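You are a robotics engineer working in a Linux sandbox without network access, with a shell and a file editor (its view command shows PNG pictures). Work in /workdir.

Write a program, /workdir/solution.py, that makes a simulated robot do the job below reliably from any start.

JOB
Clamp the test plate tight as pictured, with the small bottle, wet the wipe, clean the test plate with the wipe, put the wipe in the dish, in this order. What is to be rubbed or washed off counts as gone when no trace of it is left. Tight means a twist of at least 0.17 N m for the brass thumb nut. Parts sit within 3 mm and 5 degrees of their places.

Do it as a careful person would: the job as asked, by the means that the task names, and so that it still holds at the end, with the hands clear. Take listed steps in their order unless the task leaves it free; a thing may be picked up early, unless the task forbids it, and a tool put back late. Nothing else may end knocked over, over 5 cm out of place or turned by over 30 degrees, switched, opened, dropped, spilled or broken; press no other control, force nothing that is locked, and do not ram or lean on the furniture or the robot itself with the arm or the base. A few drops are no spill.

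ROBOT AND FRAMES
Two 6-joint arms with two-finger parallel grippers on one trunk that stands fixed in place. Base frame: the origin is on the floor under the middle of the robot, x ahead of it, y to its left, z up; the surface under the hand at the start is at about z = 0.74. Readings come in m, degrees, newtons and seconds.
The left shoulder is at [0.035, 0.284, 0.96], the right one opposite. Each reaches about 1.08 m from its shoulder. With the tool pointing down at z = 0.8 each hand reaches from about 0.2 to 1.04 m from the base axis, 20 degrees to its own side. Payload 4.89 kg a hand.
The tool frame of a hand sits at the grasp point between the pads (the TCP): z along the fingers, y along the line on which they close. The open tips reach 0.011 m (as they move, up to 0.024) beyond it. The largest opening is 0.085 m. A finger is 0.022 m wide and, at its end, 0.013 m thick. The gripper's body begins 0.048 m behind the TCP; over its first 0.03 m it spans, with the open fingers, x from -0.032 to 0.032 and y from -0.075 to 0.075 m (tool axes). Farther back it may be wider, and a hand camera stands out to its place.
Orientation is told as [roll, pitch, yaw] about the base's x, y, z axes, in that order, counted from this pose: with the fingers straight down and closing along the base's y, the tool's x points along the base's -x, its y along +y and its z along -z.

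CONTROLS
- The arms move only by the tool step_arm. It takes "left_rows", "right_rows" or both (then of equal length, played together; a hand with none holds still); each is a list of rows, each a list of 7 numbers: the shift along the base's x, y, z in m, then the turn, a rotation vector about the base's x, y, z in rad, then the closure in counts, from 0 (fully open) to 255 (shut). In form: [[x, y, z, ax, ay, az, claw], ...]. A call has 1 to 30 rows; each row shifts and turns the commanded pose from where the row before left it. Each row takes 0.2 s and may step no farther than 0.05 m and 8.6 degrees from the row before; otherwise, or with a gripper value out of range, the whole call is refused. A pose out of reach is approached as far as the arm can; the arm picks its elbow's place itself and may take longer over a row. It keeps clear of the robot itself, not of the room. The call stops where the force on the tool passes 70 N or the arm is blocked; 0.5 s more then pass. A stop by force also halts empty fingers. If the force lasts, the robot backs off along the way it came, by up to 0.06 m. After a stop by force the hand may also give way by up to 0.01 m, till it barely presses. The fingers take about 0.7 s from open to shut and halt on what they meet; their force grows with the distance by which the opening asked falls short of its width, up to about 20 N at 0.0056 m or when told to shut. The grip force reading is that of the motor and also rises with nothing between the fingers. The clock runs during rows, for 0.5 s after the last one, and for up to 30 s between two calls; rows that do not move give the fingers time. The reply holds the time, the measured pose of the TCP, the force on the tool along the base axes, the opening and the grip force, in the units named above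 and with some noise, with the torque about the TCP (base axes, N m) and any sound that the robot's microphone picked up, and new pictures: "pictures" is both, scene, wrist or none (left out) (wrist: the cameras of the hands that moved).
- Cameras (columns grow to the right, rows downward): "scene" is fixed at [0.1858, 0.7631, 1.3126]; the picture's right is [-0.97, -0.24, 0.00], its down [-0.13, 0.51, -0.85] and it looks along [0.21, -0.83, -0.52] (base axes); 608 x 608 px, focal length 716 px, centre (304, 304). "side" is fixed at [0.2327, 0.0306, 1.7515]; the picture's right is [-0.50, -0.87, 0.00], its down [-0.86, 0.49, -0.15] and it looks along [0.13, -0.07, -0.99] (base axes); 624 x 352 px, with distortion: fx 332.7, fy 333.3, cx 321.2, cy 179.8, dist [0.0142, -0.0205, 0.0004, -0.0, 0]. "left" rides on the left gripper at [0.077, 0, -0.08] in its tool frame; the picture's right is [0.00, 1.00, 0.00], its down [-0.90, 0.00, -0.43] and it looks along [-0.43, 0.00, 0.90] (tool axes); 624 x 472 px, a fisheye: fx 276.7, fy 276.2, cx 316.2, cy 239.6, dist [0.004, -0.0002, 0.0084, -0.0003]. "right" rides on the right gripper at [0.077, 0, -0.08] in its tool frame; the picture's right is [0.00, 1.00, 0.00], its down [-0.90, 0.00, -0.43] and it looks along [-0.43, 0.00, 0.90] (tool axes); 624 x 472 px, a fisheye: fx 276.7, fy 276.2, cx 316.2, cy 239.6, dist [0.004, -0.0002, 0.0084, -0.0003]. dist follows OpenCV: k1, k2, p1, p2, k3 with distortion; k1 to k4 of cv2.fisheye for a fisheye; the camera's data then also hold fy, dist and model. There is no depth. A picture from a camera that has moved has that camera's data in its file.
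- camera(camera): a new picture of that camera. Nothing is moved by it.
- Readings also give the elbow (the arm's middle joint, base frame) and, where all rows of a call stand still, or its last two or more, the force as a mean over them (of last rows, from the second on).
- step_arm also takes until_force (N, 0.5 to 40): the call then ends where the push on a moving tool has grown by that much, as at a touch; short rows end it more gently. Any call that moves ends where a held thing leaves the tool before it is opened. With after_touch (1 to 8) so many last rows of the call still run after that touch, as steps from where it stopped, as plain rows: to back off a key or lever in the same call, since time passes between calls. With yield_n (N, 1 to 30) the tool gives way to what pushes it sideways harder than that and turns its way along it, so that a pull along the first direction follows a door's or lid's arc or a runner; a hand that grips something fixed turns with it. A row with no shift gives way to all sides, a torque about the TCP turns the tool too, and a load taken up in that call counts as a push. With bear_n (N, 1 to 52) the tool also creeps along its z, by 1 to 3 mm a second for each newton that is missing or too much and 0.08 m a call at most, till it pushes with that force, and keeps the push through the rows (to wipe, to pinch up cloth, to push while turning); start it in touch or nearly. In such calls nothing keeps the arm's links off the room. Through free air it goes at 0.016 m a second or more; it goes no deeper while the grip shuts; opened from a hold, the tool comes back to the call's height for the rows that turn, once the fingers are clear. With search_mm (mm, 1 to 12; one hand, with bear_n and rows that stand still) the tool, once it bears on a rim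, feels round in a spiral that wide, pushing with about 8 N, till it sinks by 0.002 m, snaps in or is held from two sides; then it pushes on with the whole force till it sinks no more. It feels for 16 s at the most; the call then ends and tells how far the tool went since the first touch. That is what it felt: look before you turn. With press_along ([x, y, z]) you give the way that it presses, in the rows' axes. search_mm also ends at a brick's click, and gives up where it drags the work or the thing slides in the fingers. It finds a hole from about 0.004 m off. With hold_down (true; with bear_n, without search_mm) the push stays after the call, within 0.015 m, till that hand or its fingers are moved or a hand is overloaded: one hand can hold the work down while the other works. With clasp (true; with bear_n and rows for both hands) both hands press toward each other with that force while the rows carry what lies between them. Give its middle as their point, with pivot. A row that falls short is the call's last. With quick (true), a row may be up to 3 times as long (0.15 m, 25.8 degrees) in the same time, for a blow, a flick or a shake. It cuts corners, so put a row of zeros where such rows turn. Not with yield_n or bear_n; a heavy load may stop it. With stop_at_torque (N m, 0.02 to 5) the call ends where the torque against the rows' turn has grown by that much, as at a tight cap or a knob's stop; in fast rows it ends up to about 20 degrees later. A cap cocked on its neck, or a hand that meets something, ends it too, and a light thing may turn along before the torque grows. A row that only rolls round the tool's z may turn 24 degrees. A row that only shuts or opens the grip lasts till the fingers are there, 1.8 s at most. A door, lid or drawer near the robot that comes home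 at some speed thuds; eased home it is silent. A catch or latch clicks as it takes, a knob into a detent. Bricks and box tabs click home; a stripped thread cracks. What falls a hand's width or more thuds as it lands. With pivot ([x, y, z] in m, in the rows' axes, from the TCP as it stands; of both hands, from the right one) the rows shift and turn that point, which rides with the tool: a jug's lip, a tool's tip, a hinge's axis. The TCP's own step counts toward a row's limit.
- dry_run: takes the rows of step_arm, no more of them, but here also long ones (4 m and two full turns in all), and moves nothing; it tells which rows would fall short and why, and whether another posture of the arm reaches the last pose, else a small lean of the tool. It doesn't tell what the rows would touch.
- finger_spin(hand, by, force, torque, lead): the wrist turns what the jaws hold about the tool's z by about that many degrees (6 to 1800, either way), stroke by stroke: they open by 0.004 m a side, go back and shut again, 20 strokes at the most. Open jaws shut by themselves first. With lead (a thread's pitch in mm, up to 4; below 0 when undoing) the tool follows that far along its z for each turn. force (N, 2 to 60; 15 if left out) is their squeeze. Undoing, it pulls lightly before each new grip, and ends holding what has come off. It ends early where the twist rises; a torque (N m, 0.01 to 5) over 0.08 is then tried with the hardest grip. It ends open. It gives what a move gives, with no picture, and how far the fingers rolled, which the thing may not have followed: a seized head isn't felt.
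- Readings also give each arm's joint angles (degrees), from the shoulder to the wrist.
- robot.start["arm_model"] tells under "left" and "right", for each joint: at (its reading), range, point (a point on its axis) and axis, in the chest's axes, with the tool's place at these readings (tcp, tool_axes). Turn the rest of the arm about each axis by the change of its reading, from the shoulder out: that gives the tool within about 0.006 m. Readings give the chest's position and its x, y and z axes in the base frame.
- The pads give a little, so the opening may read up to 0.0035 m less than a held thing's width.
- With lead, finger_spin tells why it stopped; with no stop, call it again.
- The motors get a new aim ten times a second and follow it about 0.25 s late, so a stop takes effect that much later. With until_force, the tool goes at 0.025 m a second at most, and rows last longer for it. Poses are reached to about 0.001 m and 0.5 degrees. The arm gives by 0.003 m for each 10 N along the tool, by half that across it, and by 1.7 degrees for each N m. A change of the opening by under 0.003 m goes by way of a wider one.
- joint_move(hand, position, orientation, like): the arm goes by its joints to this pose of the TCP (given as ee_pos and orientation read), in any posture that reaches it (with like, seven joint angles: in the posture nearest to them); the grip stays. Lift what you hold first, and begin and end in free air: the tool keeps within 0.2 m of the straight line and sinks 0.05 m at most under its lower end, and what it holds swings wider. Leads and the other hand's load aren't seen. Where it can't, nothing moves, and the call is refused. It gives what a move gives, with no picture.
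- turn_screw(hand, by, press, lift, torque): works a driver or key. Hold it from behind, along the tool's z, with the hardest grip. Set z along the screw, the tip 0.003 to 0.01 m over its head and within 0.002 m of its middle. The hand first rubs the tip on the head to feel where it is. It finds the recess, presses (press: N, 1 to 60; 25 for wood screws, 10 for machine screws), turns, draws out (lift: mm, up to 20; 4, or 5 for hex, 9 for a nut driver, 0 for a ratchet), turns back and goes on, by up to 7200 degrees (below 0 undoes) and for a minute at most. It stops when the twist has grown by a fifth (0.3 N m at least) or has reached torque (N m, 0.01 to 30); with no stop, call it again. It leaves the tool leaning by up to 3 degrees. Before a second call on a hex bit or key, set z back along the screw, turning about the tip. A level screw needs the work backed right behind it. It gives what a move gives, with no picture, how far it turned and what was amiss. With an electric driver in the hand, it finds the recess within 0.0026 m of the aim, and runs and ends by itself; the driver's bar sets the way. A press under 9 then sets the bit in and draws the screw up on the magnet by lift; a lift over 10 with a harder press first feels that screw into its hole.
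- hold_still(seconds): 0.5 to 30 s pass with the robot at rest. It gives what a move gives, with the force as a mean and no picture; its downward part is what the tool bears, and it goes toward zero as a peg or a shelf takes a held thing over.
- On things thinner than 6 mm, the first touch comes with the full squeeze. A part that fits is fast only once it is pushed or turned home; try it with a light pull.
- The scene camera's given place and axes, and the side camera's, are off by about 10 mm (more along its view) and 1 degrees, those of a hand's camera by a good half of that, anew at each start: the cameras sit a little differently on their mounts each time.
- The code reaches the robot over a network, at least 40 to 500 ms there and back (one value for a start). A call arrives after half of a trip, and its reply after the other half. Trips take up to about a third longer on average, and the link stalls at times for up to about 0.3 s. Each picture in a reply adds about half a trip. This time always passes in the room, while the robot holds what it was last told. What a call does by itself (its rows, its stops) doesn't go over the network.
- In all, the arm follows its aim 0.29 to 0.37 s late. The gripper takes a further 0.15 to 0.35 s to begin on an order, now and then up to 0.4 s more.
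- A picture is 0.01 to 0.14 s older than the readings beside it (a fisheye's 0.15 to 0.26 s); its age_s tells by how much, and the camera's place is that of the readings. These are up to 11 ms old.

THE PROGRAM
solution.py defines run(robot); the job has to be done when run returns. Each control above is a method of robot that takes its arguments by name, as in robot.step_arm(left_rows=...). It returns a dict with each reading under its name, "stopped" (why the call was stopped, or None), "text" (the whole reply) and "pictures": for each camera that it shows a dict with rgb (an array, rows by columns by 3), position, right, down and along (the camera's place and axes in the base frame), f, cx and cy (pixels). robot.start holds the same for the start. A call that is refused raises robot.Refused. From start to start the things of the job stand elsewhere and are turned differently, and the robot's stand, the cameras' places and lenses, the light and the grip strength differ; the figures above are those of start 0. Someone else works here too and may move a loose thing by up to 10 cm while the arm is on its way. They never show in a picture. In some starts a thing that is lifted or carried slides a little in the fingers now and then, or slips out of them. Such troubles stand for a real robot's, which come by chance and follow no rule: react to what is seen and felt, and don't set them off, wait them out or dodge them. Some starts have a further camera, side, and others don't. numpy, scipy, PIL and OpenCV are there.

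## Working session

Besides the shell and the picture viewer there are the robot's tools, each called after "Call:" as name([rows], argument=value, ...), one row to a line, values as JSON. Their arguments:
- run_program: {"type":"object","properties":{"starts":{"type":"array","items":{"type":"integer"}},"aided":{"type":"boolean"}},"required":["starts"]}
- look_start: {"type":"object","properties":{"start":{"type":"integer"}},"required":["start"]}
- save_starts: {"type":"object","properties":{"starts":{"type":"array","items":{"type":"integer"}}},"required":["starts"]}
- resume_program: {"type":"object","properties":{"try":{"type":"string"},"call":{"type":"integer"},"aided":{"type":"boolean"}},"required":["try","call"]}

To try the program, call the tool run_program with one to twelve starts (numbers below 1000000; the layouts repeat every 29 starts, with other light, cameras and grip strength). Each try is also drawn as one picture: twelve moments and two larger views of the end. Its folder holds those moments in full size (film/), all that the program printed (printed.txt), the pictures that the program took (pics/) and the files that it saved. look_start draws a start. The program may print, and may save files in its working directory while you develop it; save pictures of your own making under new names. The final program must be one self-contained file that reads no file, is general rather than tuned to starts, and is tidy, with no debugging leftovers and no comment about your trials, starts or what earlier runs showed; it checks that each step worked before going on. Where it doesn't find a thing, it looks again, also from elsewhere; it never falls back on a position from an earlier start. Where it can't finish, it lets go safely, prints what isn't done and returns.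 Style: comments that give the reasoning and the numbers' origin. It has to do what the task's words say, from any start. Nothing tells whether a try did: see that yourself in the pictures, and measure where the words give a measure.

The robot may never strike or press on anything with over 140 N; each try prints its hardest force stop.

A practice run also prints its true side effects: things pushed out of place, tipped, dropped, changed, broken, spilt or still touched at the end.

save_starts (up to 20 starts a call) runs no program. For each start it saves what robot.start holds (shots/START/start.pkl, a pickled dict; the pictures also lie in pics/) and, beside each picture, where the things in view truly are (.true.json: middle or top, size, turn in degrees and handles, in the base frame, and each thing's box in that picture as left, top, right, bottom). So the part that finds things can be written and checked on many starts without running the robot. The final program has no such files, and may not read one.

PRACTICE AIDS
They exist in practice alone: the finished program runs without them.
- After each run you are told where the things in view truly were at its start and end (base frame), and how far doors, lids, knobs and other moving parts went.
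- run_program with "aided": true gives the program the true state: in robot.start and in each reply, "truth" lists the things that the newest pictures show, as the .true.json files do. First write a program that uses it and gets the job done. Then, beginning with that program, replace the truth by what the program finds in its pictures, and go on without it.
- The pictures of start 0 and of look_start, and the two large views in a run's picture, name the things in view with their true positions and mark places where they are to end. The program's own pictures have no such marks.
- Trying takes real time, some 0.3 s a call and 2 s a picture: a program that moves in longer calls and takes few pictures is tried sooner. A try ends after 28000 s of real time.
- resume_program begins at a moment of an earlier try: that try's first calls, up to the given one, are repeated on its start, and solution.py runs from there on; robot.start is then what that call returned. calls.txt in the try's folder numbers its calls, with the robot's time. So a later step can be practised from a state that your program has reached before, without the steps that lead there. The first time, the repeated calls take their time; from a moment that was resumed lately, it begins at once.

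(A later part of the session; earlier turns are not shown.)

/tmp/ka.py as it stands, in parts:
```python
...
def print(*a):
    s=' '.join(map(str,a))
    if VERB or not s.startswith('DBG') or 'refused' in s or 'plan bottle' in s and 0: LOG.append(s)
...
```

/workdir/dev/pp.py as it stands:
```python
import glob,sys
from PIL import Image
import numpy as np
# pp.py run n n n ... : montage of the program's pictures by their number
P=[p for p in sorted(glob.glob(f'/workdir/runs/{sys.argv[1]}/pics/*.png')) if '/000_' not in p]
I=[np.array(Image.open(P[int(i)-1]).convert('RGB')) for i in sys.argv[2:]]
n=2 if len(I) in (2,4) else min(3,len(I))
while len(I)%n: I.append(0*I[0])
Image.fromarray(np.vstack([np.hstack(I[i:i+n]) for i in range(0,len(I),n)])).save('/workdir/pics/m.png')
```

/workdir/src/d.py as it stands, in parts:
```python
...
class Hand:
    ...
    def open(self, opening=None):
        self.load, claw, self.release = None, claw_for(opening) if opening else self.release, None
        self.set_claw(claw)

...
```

Call:
run_program(starts=[0,8,1,14,2,13], aided=true)

```text
start 0: the program ran to its end; ended at 1615 s after 450 calls; force stops 0; side effects: none; picture: runs/041_start0/film.png
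truly, at the start (base frame, m): test plate middle [0.33, 0.16, 0.749], turned 85.0 degrees; head clamp bar middle [0.458, 0.247, 0.746], turned 83.0 degrees; tail clamp bar middle [0.585, 0.179, 0.747], turned 88.0 degrees; brass thumb nut middle [0.523, -0.235, 0.747], turned -43.0 degrees; brass thumb nut middle [0.567, 0.025, 0.747], turned -173.0 degrees; small bottle middle [0.377, -0.248, 0.813], turned -88.0 degrees; wipe middle [0.302, -0.26, 0.743]; waste top [0.534, -0.129, 0.744], turned -86.0 degrees; small bottle flip lid middle [0.408, -0.247, 0.902], turned to 130.0 degrees (shut 0.0, open 140.0); small bottle cap middle [0.377, -0.248, 0.88], turned -88.0 degrees; dish middle [0.534, -0.129, 0.751], turned -86.0 degrees; leaflet middle [0.74, -0.086, 0.873], turned -89.0 degrees; scrap tray middle [0.402, 0.455, 0.757], turned -90.0 degrees
truly, at the end (base frame, m): test plate middle [0.353, -0.049, 0.765], turned -90.0 degrees; head clamp bar middle [0.407, -0.051, 0.763], turned 90.0 degrees; tail clamp bar middle [0.289, -0.05, 0.764], turned -90.0 degrees; brass thumb nut middle [0.406, -0.11, 0.777], turned 117.0 degrees; brass thumb nut middle [0.406, 0.01, 0.777], turned 117.0 degrees; small bottle middle [0.378, -0.248, 0.813], turned -86.0 degrees; wipe middle [0.35, 0.026, 0.76]; waste top [0.534, -0.129, 0.744], turned -86.0 degrees; keeper cap middle [0.402, 0.59, 0.874], turned -90.0 degrees; gum pipe middle [0.402, 0.695, 0.853], turned -90.0 degrees; steel roller middle [0.402, 0.695, 0.819], turned -90.0 degrees; small bottle flip lid middle [0.409, -0.246, 0.902], turned to 130.2 degrees (shut 0.0, open 140.0); new blue roller middle [0.402, 0.695, 0.786], turned -90.0 degrees; small bottle cap middle [0.378, -0.248, 0.88],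 turned -86.0 degrees; scrap tray middle [0.402, 0.455, 0.757], turned -90.0 degrees
truly, parts that move: small bottle flip lid turns from 0 (shut) to 140 (open) degrees: 130 at the start, 130 to 130.2 on the way, 130.2 at the end
[171 878s] Trouble: the red bar is not where it was
[297 1115s] Trouble: the left hand fell short
[311 1153s] Trouble: stopped in row 8 (left hand): the held thing left the tool; the commanded pose is now the measured one
[321 1182s] Trouble: stopped in row 10 (left hand): the held thing left the tool; the commanded pose is now the measured one
[353 1285s] Trouble: stopped in row 20 (left hand): the held thing left the tool; the commanded pose is now the measured one
[365 1339s] Trouble: the fingers have missed the wipe
[430 1569s] Trouble: the smear doesn't come off
[450 1615s] Not done: clean the plate; put the wipe in the dish

start 8: the program ran to its end; ended at 1955 s after 556 calls; force stops 0; side effects: none; picture: runs/041_start8/film.png
truly, at the start (base frame, m): test plate middle [0.362, 0.123, 0.749], turned -93.0 degrees; head clamp bar middle [0.496, 0.165, 0.746], turned -81.0 degrees; tail clamp bar middle [0.551, 0.107, 0.747], turned -92.0 degrees; brass thumb nut middle [0.582, -0.079, 0.747], turned -151.0 degrees; brass thumb nut middle [0.603, 0.028, 0.747], turned 152.0 degrees; small bottle middle [0.438, -0.395, 0.813], turned 94.0 degrees; wipe middle [0.352, -0.36, 0.743]; waste top [0.602, -0.223, 0.744], turned -88.0 degrees; small bottle cap middle [0.438, -0.395, 0.88], turned 94.0 degrees; small bottle flip lid middle [0.407, -0.398, 0.902], turned to 130.0 degrees (shut 0.0, open 140.0); leaflet middle [0.786, -0.054, 0.873], turned -93.0 degrees; dish middle [0.602, -0.223, 0.751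], turned -88.0 degrees; scrap tray middle [0.452, 0.355, 0.757], turned -90.0 degrees; light switch rocker middle [0.946, -0.52, 1.143], turned to 7.0 degrees (shut -7.0, open 7.0); keeper cap middle [0.452, 0.49, 0.874], turned -90.0 degrees
truly, at the end (base frame, m): test plate middle [0.402, -0.15, 0.765], turned -90.0 degrees; head clamp bar middle [0.455, -0.151, 0.763], turned -90.0 degrees; tail clamp bar middle [0.339, -0.15, 0.764], turned -90.0 degrees; brass thumb nut middle [0.456, -0.09, 0.777], turned -9.0 degrees; brass thumb nut middle [0.456, -0.21, 0.777], turned -71.0 degrees; small bottle middle [0.452, -0.401, 0.813], turned 94.0 degrees; wipe middle [0.401, -0.072, 0.759]; waste top [0.602, -0.223, 0.744], turned -88.0 degrees; keeper cap middle [0.452, 0.49, 0.874], turned -90.0 degrees; small bottle flip lid middle [0.422, -0.403, 0.902], turned to 130.1 degrees (shut 0.0, open 140.0); gum pipe middle [0.452, 0.595, 0.853], turned -90.0 degrees; small bottle cap middle [0.452, -0.401, 0.88], turned 94.0 degrees; keeper cap middle [0.452, 0.7, 0.874], turned -90.0 degrees; steel roller middle [0.452, 0.595, 0.819], turned -90.0 degrees; new blue roller middle [0.452, 0.595, 0.786], turned -90.0 degrees
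truly, parts that move: small bottle flip lid turns from 0 (shut) to 140 (open) degrees: 130 at the start, 130 to 130.1 on the way, 130.1 at the end; light switch rocker turns from -7 (shut) to 7 (open) degrees: 7 at the start, 7 to 7 on the way, 7 at the end
[236 880s] Trouble: the smear doesn't come off
[296 1074s] Trouble: the smear doesn't come off
[360 1284s] Trouble: the smear doesn't come off
[425 1506s] Trouble: the smear doesn't come off
[486 1707s] Trouble: the smear doesn't come off
[555 1950s] Trouble: the smear doesn't come off
[556 1955s] Not done: clean the plate; put the wipe in the dish

start 1: the program ran to its end; ended at 1151 s after 345 calls; force stops 0; side effects: none; picture: runs/041_start1/film.png
truly, at the start (base frame, m): test plate middle [0.402, 0.211, 0.749], turned -93.0 degrees; head clamp bar middle [0.563, 0.244, 0.746], turned 109.0 degrees; tail clamp bar middle [0.699, 0.198, 0.747], turned -91.0 degrees; brass thumb nut middle [0.695, -0.011, 0.747], turned 131.0 degrees; brass thumb nut middle [0.471, -0.256, 0.747], turned -116.0 degrees; small bottle middle [0.545, -0.263, 0.813], turned 15.0 degrees; wipe middle [0.402, -0.26, 0.743]; waste top [0.655, -0.15, 0.744], turned -90.0 degrees; small bottle flip lid middle [0.537, -0.233, 0.902], turned to 130.0 degrees (shut 0.0, open 140.0); small bottle cap middle [0.545, -0.263, 0.88], turned 15.0 degrees; dish middle [0.655, -0.15, 0.751], turned -90.0 degrees; leaflet middle [0.837, -0.074, 0.873], turned -88.0 degrees; keeper cap middle [0.502, 0.59, 0.874], turned -90.0 degrees; scrap tray middle [0.502, 0.455, 0.757], turned -90.0 degrees; leaflet middle [0.791, 0.695, 0.873], turned -90.0 degrees; gum pipe middle [0.502, 0.695, 0.853], turned -90.0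 degrees
truly, at the end (base frame, m): test plate middle [0.453, -0.05, 0.765], turned -90.0 degrees; head clamp bar middle [0.507, -0.051, 0.763], turned 90.0 degrees; tail clamp bar middle [0.389, -0.05, 0.764], turned -90.0 degrees; brass thumb nut middle [0.506, 0.01, 0.777], turned 120.0 degrees; brass thumb nut middle [0.506, -0.11, 0.777], turned 27.0 degrees; small bottle middle [0.543, -0.263, 0.813], turned 14.0 degrees; wipe middle [0.446, 0.024, 0.759]; waste top [0.655, -0.15, 0.744], turned -90.0 degrees; keeper cap middle [0.502, 0.59, 0.874], turned -90.0 degrees; gum pipe middle [0.502, 0.695, 0.853], turned -90.0 degrees; steel roller middle [0.502, 0.695, 0.819], turned -90.0 degrees; keeper cap middle [0.502, 0.8, 0.874], turned -90.0 degrees; new blue roller middle [0.502, 0.695, 0.786], turned -90.0 degrees; small bottle cap middle [0.543, -0.263, 0.88], turned 14.0 degrees; small bottle flip lid middle [0.536, -0.233, 0.902], turned to 130.2 degrees (shut 0.0, open 140.0); scrap tray middle [0.502, 0.455, 0.757], turned -90.0 degrees
truly, parts that move: small bottle flip lid turns from 0 (shut) to 140 (open) degrees: 130 at the start, 130 to 130.2 on the way, 130.2 at the end
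[190 684s] Trouble: the wipe is not under the bottle
[235 796s] Trouble: stopped in row 5 (left hand): the held thing left the tool; the commanded pose is now the measured one
[244 824s] Trouble: stopped in row 4 (left hand): the held thing left the tool; the commanded pose is now the measured one
[254 854s] Trouble: stopped in row 10 (left hand): the held thing left the tool; the commanded pose is now the measured one
[264 888s] Trouble: stopped in row 8 (left hand): the held thing left the tool; the commanded pose is now the measured one
[275 921s] Trouble: stopped in row 7 (right hand): the held thing left the tool; the commanded pose is now the measured one
[344 1146s] Trouble: the smear doesn't come off
[345 1150s] Not done: clean the plate; put the wipe in the dish

start 14: the program ran to its end; ended at 1070 s after 252 calls; force stops 0; side effects: none; picture: runs/041_start14/film.png
truly, at the start (base frame, m): test plate middle [0.744, 0.244, 0.749], turned -138.0 degrees; head clamp bar middle [0.858, 0.16, 0.746], turned -128.0 degrees; tail clamp bar middle [0.833, 0.054, 0.747], turned -134.0 degrees; brass thumb nut middle [0.793, -0.097, 0.747], turned 56.0 degrees; brass thumb nut middle [0.703, -0.088, 0.747], turned 37.0 degrees; small bottle middle [0.591, -0.315, 0.813], turned 123.0 degrees; wipe middle [0.383, -0.115, 0.743]; waste top [0.647, -0.205, 0.744], turned -126.0 degrees; small bottle flip lid middle [0.565, -0.332, 0.902], turned to 130.0 degrees (shut 0.0, open 140.0); small bottle cap middle [0.591, -0.315, 0.88], turned 123.0 degrees; dish middle [0.647, -0.205, 0.751], turned -126.0 degrees; leaflet middle [0.929, -0.201, 0.873], turned -130.0 degrees; keeper cap middle [1.055, 0.416, 0.874], turned -135.0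 degrees; scrap tray middle [0.96, 0.32, 0.757], turned -135.0 degrees
truly, at the end (base frame, m): test plate middle [0.567, -0.002, 0.765], turned -135.0 degrees; head clamp bar middle [0.605, -0.04, 0.763], turned -135.0 degrees; tail clamp bar middle [0.523, 0.043, 0.764], turned -135.0 degrees; brass thumb nut middle [0.563, -0.082, 0.777], turned -106.0 degrees; brass thumb nut middle [0.648, 0.003, 0.777], turned 9.0 degrees; small bottle middle [0.578, -0.308, 0.813], turned 123.0 degrees; wipe middle [0.655, -0.178, 0.752]; waste top [0.647, -0.205, 0.744], turned -126.0 degrees; small bottle flip lid middle [0.552, -0.325, 0.902], turned to 130.1 degrees (shut 0.0, open 140.0); small bottle cap middle [0.578, -0.308, 0.88], turned 123.0 degrees
truly, parts that move: small bottle flip lid turns from 0 (shut) to 140 (open) degrees: 130 at the start, 130 to 130.1 on the way, 130.1 at the end
[216 889s] Trouble: stopped in row 19 (left hand): the held thing left the tool; the commanded pose is now the measured one
[229 939s] Trouble: the dish is not where it was
[230 942s] Trouble: stopped in row 7 (left hand): the held thing left the tool; the commanded pose is now the measured one
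[247 1057s] Trouble: the fingers have missed the wipe
[252 1070s] Done.

start 2: the program ran to its end; ended at 1135 s after 488 calls; force stops 0; side effects: none; picture: runs/041_start2/film.png
truly, at the start (base frame, m): test plate middle [0.327, 0.215, 0.749], turned -93.0 degrees; head clamp bar middle [0.445, 0.253, 0.746], turned -86.0 degrees; tail clamp bar middle [0.516, 0.194, 0.747], turned -91.0 degrees; brass thumb nut middle [0.465, 0.036, 0.747], turned 29.0 degrees; brass thumb nut middle [0.593, 0.202, 0.747], turned 107.0 degrees; small bottle middle [0.557, 0.005, 0.813], turned 102.0 degrees; wipe middle [0.302, -0.26, 0.743]; waste top [0.544, -0.171, 0.744], turned -100.0 degrees; small bottle flip lid middle [0.527, -0.001, 0.902], turned to 130.0 degrees (shut 0.0, open 140.0); small bottle cap middle [0.557, 0.005, 0.88], turned 102.0 degrees; leaflet middle [0.733, -0.031, 0.873], turned -87.0 degrees; dish middle [0.544, -0.171, 0.751], turned -100.0 degrees; keeper cap middle [0.402, 0.59, 0.874], turned -90.0 degrees; scrap tray middle [0.402, 0.455, 0.757], turned -90.0 degrees; gum pipe middle [0.402, 0.695, 0.853], turned -90.0 degrees; leaflet middle [0.691, 0.695, 0.873], turned -90.0 degrees
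truly, at the end (base frame, m): test plate middle [0.353, -0.05, 0.765], turned -90.0 degrees; head clamp bar middle [0.406, -0.05, 0.763], turned -90.0 degrees; tail clamp bar middle [0.289, -0.05, 0.764], turned 90.0 degrees; brass thumb nut middle [0.406, 0.01, 0.777], turned 48.0 degrees; brass thumb nut middle [0.406, -0.11, 0.777], turned -149.0 degrees; small bottle middle [0.558, 0.003, 0.813], turned 101.0 degrees; wipe middle [0.302, -0.26, 0.743]; waste top [0.544, -0.171, 0.744], turned -100.0 degrees; keeper cap middle [0.402, 0.59, 0.874], turned -90.0 degrees; gum pipe middle [0.402, 0.695, 0.853], turned -90.0 degrees; steel roller middle [0.402, 0.695, 0.819], turned -90.0 degrees; keeper cap middle [0.402, 0.8, 0.874], turned -90.0 degrees; new blue roller middle [0.402, 0.695, 0.786], turned -90.0 degrees; scrap tray middle [0.402, 0.455, 0.757], turned -90.0 degrees
truly, parts that move: small bottle flip lid turns from 0 (shut) to 140 (open) degrees: 130 at the start, 130 to 130.7 on the way, 130.7 at the end
[247 719s] Trouble: the wipe is not under the bottle
[295 798s] Trouble: the wipe is not under the bottle
[339 865s] Trouble: the wipe is not under the bottle
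[409 984s] Trouble: the wipe is not under the bottle
[450 1052s] Trouble: the wipe is not under the bottle
[483 1118s] Trouble: the wipe is not under the bottle
[488 1135s] Not done: wet the wipe; clean the plate; put the wipe in the dish

start 13: the program ran to its end; ended at 1016 s after 244 calls; force stops 0; side effects: none; picture: runs/041_start13/film.png
truly, at the start (base frame, m): test plate middle [0.437, 0.221, 0.749], turned -91.0 degrees; head clamp bar middle [0.555, 0.261, 0.746], turned -97.0 degrees; tail clamp bar middle [0.644, 0.185, 0.747], turned -72.0 degrees; brass thumb nut middle [0.641, 0.039, 0.747], turned 179.0 degrees; brass thumb nut middle [0.584, -0.053, 0.747], turned -96.0 degrees; small bottle middle [0.586, -0.286, 0.813], turned -124.0 degrees; wipe middle [0.402, -0.26, 0.743]; waste top [0.626, -0.164, 0.744], turned -96.0 degrees; small bottle flip lid middle [0.612, -0.303, 0.902], turned to 130.0 degrees (shut 0.0, open 140.0); small bottle cap middle [0.586, -0.286, 0.88], turned -124.0 degrees; dish middle [0.626, -0.164, 0.751], turned -96.0 degrees; keeper cap middle [0.502, 0.59, 0.874], turned -90.0 degrees; scrap tray middle [0.502, 0.455, 0.757], turned -90.0 degrees; leaflet middle [0.84, 0.085, 0.873], turned -87.0 degrees; light switch rocker middle [0.996, -0.42, 1.143], turned to 7.0 degrees (shut -7.0, open 7.0); gum pipe middle [0.502, 0.695, 0.853], turned -90.0 degrees
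truly, at the end (base frame, m): test plate middle [0.453, -0.049, 0.765], turned -90.0 degrees; head clamp bar middle [0.506, -0.051, 0.763], turned 90.0 degrees; tail clamp bar middle [0.389, -0.05, 0.764], turned -90.0 degrees; brass thumb nut middle [0.506, -0.11, 0.777], turned -39.0 degrees; brass thumb nut middle [0.506, 0.01, 0.777], turned 53.0 degrees; small bottle middle [0.585, -0.288, 0.813], turned -124.0 degrees; wipe middle [0.416, -0.131, 0.767]; waste top [0.626, -0.164, 0.744], turned -96.0 degrees; keeper cap middle [0.502, 0.59, 0.874], turned -90.0 degrees; gum pipe middle [0.502, 0.695, 0.853], turned -90.0 degrees; steel roller middle [0.502, 0.695, 0.819], turned -90.0 degrees; new blue roller middle [0.502, 0.695, 0.786], turned -90.0 degrees; small bottle flip lid middle [0.611, -0.305, 0.902], turned to 130.1 degrees (shut 0.0, open 140.0); scrap tray middle [0.502, 0.455, 0.757], turned -90.0 degrees; small bottle cap middle [0.585, -0.288, 0.88], turned -124.0 degrees
truly, parts that move: small bottle flip lid turns from 0 (shut) to 140 (open) degrees: 130 at the start, 130 to 130.1 on the way, 130.1 at the end; light switch rocker turns from -7 (shut) to 7 (open) degrees: 7 at the start, 7 to 7 on the way, 7 at the end
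[54 134s] Trouble: the silver bar is not where it was
[57 139s] Trouble: the silver bar is not where it was
[192 795s] Trouble: the fingers have missed the wipe
[202 827s] Trouble: the fingers have missed the wipe
[212 864s] Trouble: the fingers have missed the wipe
[222 938s] Trouble: the fingers have missed the wipe
[231 971s] Trouble: stopped in row 11 (left hand): the held thing left the tool; the commanded pose is now the measured one
[242 1010s] Trouble: the fingers have missed the wipe
[244 1016s] Not done: clean the plate; put the wipe in the dish
```

```bash
cd /workdir; for s in 8 1 13; do echo == $s; grep -v "refused\|squeeze" runs/041_start$s/dbg.txt | sed -n '/plan bottle/,$p' | grep -v "check\|plan bottle" | cut -c1-150 | head -42; done
```

```text
== 8
[145 p51 622s] DBG cap 1.00 0.00
[153 p51 635s] DBG grasp 122 0.0481 14.6
[156 p52 640s] DBG cover 0.9507116 256
[168 p54 673s] DBG shades from above left [1.13 1.15 1.16 1.17 1.18]
[169 p54 673s] DBG plan wipe left pick [ 0.352 -0.36   0.752  7.928 -0.   ] put [ 0.397 -0.068  0.781 89.944 -0.   ] open 0.085
[179 p58 704s] DBG gathered 0.0252 2.3 [-0.1, 1.1, 3.6]
[181 p58 707s] DBG pinch 0.0248 2.2
[187 p59 724s] DBG wipe [ 0.3911 -0.0767  0.74   -0.0561 -0.    ] [np.float64(36.160000000000004)]
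[196 p60 752s] DBG smear [-0.01   0.021  0.246] 1.0
[197 p61 756s] DBG wipe [ 0.3981 -0.069   0.74   -0.0561 -0.    ] [np.float64(37.12)]
[206 p62 784s] DBG smear [-0.012  0.021  0.247] 1.0
[207 p63 788s] DBG wipe [ 0.3957 -0.0685  0.74   -0.0561 -0.    ] [np.float64(41.480000000000004)]
[216 p64 816s] DBG smear [-0.007  0.024  0.203] 1.0
[217 p65 820s] DBG wipe [ 0.398  -0.0685  0.74   -0.0561 -0.    ] [np.float64(36.28)]
[226 p66 848s] DBG smear [-0.01   0.023  0.163] 1.0
[227 p67 852s] DBG wipe [ 0.3945 -0.0674  0.74   -0.0561 -0.    ] [np.float64(38.160000000000004)]
[236 p68 880s] DBG smear [-0.01   0.023  0.214] 1.0
[236 p68 880s] Trouble: the smear doesn't come off
[237 p69 884s] DBG wipe [ 0.4014 -0.0681  0.74   -0.0561 -0.    ] [np.float64(36.12)]
[246 p70 914s] DBG smear [-0.01   0.02   0.163] 1.0
[247 p71 916s] DBG wipe [ 0.3934 -0.0684  0.74   -0.0561 -0.    ] [np.float64(38.800000000000004)]
[256 p72 944s] DBG smear [0.001 0.036 0.224] 1.0
[257 p73 949s] DBG wipe [ 0.4006 -0.0672  0.74   -0.0561 -0.    ] [np.float64(38.92)]
[266 p74 977s] DBG smear [-0.005  0.034  0.14 ] 1.0
[267 p75 982s] DBG wipe [ 0.3927 -0.0676  0.74   -0.0561 -0.    ] [np.float64(39.12)]
[276 p76 1010s] DBG smear [-0.024 -0.004  0.095] 1.0
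[277 p77 1014s] DBG wipe [ 0.3994 -0.0684  0.74   -0.0561 -0.    ] [np.float64(34.04)]
[286 p78 1042s] DBG smear [-0.027  0.013  0.121] 1.0
[287 p79 1046s] DBG wipe [ 0.3963 -0.068   0.74   -0.0561 -0.    ] [np.float64(35.6)]
[296 p80 1074s] DBG smear [-0.024  0.012  0.128] 1.0
[296 p80 1074s] Trouble: the smear doesn't come off
[297 p81 1078s] DBG wipe [ 0.3963 -0.0679  0.74   -0.0561 -0.    ] [np.float64(36.4)]
[307 p82 1110s] DBG smear [-0.013  0.02   0.114] 1.0
[309 p83 1119s] DBG wipe [ 0.3953 -0.0661  0.74   -0.0561 -0.    ] [np.float64(43.24)]
[318 p84 1148s] DBG smear [-0.01   0.02   0.171] 1.0
[319 p85 1150s] DBG wipe [ 0.4016 -0.0688  0.74   -0.0561 -0.    ] [np.float64(33.6)]
[328 p86 1178s] DBG smear [-0.013  0.021  0.17 ] 1.0
[329 p87 1182s] DBG wipe [ 0.393  -0.0682  0.74   -0.0561 -0.    ] [np.float64(37.76)]
[339 p88 1215s] DBG smear [-0.023  0.016  0.173] 1.0
[341 p89 1223s] DBG wipe [ 0.4006 -0.0685  0.74   -0.0561 -0.    ] [np.float64(35.12)]
[350 p90 1253s] DBG smear [-0.006  0.022  0.129] 1.0
[351 p91 1255s] DBG wipe [ 0.3978 -0.0666  0.74   -0.0561 -0.    ] [np.float64(41.4)]
== 1
[108 p38 370s] DBG cap 0.99 0.00
[115 p38 381s] DBG grasp 120 0.049 12.8
[124 p39 397s] DBG plan nut left pick [  0.471  -0.256   0.77  179.973  -0.   ] put [  0.506  -0.11    0.806 -15.027  -0.   ] open 0.037
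[131 p42 410s] DBG hold nut q=0.94 reach 0.003 [  1.5  -0.2 -30. ] [-179.73    0.  ] roll -0.20 op 0.025 f 25.9
[132 p43 416s] DBG hold nut q=0.94 reach 0.003 [  0.8  -0.1 -30. ] [-179.73    0.  ] roll -0.20 op 0.025 f 25.6
[134 p43 420s] DBG thread nut try 0 touched True sunk 1.0 at [-0.    0.14  6.4 ] yaw 0.23 F [-0.7, -0.1, 0.4]
[135 p43 471s] DBG spin None 720.0 6 [  0.506   -0.1099   0.8054 -15.1969   0.3   ] 0.0
[136 p44 473s] DBG nut q=0.97 [0.01 0.04 4.49]
[138 p44 541s] DBG spin None 1080.0 7 [  0.5061  -0.1105   0.8008 165.2988  -0.1   ] 0.0
[139 p45 547s] DBG nut q=0.94 [-0.08  0.09  1.75]
[141 p45 586s] DBG spin the twist at the wrist rose to the torque asked for 382.0 5 [  0.5058  -0.1101   0.8011 -50.3028   0.2   ] 0.1
[142 p46 588s] DBG nut q=0.94 [-0.09  0.05  0.66]
[145 p46 590s] DBG plan red bar left pick [ 0.699  0.179  0.768 89.236 -0.   ] put [ 0.389 -0.07   0.785 89.973 -0.   ] open 0.024
[152 p49 606s] DBG hold red bar q=0.91 reach 0.003 [ 20.6   0.2 -27.6] [0.19 0.86] roll 0.33 op 0.0177 f 25.7
[153 p50 609s] DBG hold red bar q=0.91 reach 0.003 [ 20.7  -0.2 -26.4] [0.1  0.75] roll 0.34 op 0.0177 f 25.6
[156 p50 613s] DBG thread red bar try 0 touched True sunk -0.6 at [-0.51 -0.61 11.55] yaw -0.07 F [0.1, 0.6, -0.5]
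[157 p51 615s] DBG hold red bar q=0.91 reach 0.003 [ 20.8   0.1 -26.2] [0.14 0.65] roll 0.33 op 0.0177 f 25.8
[159 p51 618s] DBG thread red bar try 1 touched True sunk -0.6 at [-0.01 -0.71 11.52] yaw -0.03 F [0.3, 1.1, -0.9]
[160 p52 619s] DBG hold red bar q=0.91 reach 0.003 [ 20.6   0.1 -26.3] [0.1  0.74] roll 0.33 op 0.0177 f 26.3
[162 p52 624s] DBG heard snap
[162 p52 624s] DBG thread red bar try 2 touched True sunk 9.3 at [ 0.16 -0.03  1.59] yaw 0.03 F [-2.1, 2.3, -1.2]
[168 p52 638s] DBG press height 0.3 F [-0.8, -0.1, 0.2]
[171 p53 641s] DBG sounds snap
[173 p54 644s] DBG shades from above left [1.23 1.26 1.27 1.3  1.31]
[180 p57 667s] DBG cap 1.00 0.00
[187 p57 678s] DBG grasp 120 0.0488 13.2
[190 p58 684s] DBG cover 0.66722023 256
[190 p58 684s] Trouble: the wipe is not under the bottle
[196 p59 698s] DBG find bottle merit 0.49 [  0.6337  -0.2634   0.74   104.0777  -0.    ]
[202 p62 717s] DBG cap 1.00 0.00
[209 p62 728s] DBG grasp 120 0.0486 12.8
[213 p63 740s] DBG cover 1.0 256
[225 p65 777s] DBG shades from above left [0.94 0.95 0.97 0.98 1.  ]
[226 p65 777s] DBG plan wipe left pick [ 0.402 -0.26   0.752  7.952 -0.   ] put [ 0.447  0.032  0.781 89.973 -0.   ] open 0.085
[235 p69 796s] DBG stopped stopped in row 5 (left hand): the held thing left the tool; the commanded pose is now the measured one
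[235 p69 796s] Trouble: stopped in row 5 (left hand): the held thing left the tool; the commanded pose is now the measured one
[238 p70 802s] DBG wipe [ 0.4031 -0.2556  0.74   -0.027  -0.    ] [np.float64(55.2)]
[239 p70 802s] DBG plan wipe left pick [ 0.403 -0.256  0.751 59.973 -0.   ] put [ 0.447  0.032  0.781 89.973 -0.   ] open 0.085
[243 p70 823s] DBG gathered 0.0158 1.8 [-0.5, 0.6, 2.8]
[244 p70 824s] DBG stopped stopped in row 4 (left hand): the held thing left the tool; the commanded pose is now the measured one
[244 p70 824s] Trouble: stopped in row 4 (left hand): the held thing left the tool; the commanded pose is now the measured one
[247 p71 831s] DBG wipe [ 0.4017 -0.256   0.74   -0.027  -0.    ] [np.float64(28.76)]
== 13
[155 p55 702s] DBG cap 1.00 0.00
[162 p55 714s] DBG grasp 120 0.0485 10.9
[165 p56 720s] DBG cover 0.95151997 256
[178 p58 757s] DBG shades from above left [0.99 1.01 1.04 1.11 1.13]
[179 p58 757s] DBG plan wipe left pick [ 0.402 -0.26   0.752  7.957 -0.   ] put [ 0.447  0.033  0.781 89.966 -0.   ] open 0.085
[189 p62 790s] DBG gathered 0.0245 0.2 [-0.3, 0.5, 0.7]
[191 p62 793s] DBG pinch 0.0245 0.2
[192 p62 795s] Trouble: the fingers have missed the wipe
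[194 p63 800s] DBG wipe [ 0.4006 -0.2514  0.74   -0.0336 -0.    ] [np.float64(49.52), np.float64(24.28)]
[195 p63 800s] DBG plan wipe left pick [  0.401  -0.252   0.755 179.966  -0.   ] put [  0.447   0.033   0.781 -90.034  -0.   ] open 0.074
[199 p63 822s] DBG gathered 0.0147 0.4 [0.6, -0.9, 2.8]
[201 p63 825s] DBG pinch 0.0147 0.2
[202 p63 827s] Trouble: the fingers have missed the wipe
[204 p64 835s] DBG wipe [ 0.3996 -0.257   0.74   -0.0336 -0.    ] [np.float64(49.160000000000004), np.float64(13.200000000000001)]
[205 p64 835s] DBG plan wipe left pick [  0.4    -0.257   0.756 179.966  -0.   ] put [ 0.447  0.033  0.781 89.966 -0.   ] open 0.072
[209 p64 859s] DBG gathered 0.0159 0.7 [0.1, 0.0, 3.3]
[211 p64 863s] DBG pinch 0.0157 0.1
[212 p64 864s] Trouble: the fingers have missed the wipe
[214 p65 873s] DBG wipe [ 0.401  -0.2565  0.74   -0.0336 -0.    ] [np.float64(48.88)]
[215 p65 873s] DBG plan wipe left pick [  0.401  -0.256   0.756 179.966  -0.   ] put [ 0.447  0.033  0.781 89.966 -0.   ] open 0.070
[219 p65 933s] DBG gathered 0.016 0.4 [0.7, 0.2, 0.2]
[221 p65 936s] DBG pinch 0.016 0.4
[222 p65 938s] Trouble: the fingers have missed the wipe
[224 p66 946s] DBG wipe [ 0.4    -0.2453  0.74   -0.0336 -0.    ] [np.float64(45.24)]
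[225 p66 946s] DBG plan wipe left pick [ 0.4   -0.246  0.757 -0.034 -0.   ] put [  0.447   0.033   0.781 -90.034  -0.   ] open 0.066
[228 p66 965s] DBG gathered 0.0187 7.5 [-0.8, 0.1, 0.5]
[230 p66 968s] DBG pinch 0.0187 7.0
[231 p66 971s] DBG stopped stopped in row 11 (left hand): the held thing left the tool; the commanded pose is now the measured one
[231 p66 971s] Trouble: stopped in row 11 (left hand): the held thing left the tool; the commanded pose is now the measured one
[234 p67 977s] DBG wipe [ 0.4138 -0.1332  0.74   -0.0336 -0.    ] [np.float64(33.44)]
[235 p67 977s] DBG plan wipe left pick [  0.392  -0.125   0.79  -60.034  -0.   ] put [  0.447   0.033   0.781 -90.034  -0.   ] open 0.062
[239 p67 1005s] DBG gathered 0.0167 2.1 [1.9, -1.2, 1.2]
[241 p67 1008s] DBG pinch 0.0159 0.2
[242 p67 1010s] Trouble: the fingers have missed the wipe
[244 p67 1016s] Not done: clean the plate; put the wipe in the dish
[244 p67 1016s] DBG cpu 51
```

```bash
cd /workdir; python3 dev/pp.py 041_start8 57 60 64 68 76 86; cp pics/m.png pics/m2.png; python3 - <<'E'
import glob,re
from PIL import Image
import numpy as np
I=[]
for r,n in (('13',5),('1',7)):
    P=sorted(glob.glob(f'/workdir/runs/041_start{r}/patch_*.png'),key=lambda p:int(re.findall(r'(\d+)\.png',p)[0]))[:n]
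    I+=[np.array(Image.open(p).convert('RGB')) for p in P]
print(len(I),I[0].shape)
while len(I)%3: I.append(0*I[0])
Image.fromarray(np.vstack([np.hstack(I[i:i+3]) for i in range(0,len(I),3)])).save('/workdir/pics/m.png')
E
```

```text
12 (215, 540, 3)
```

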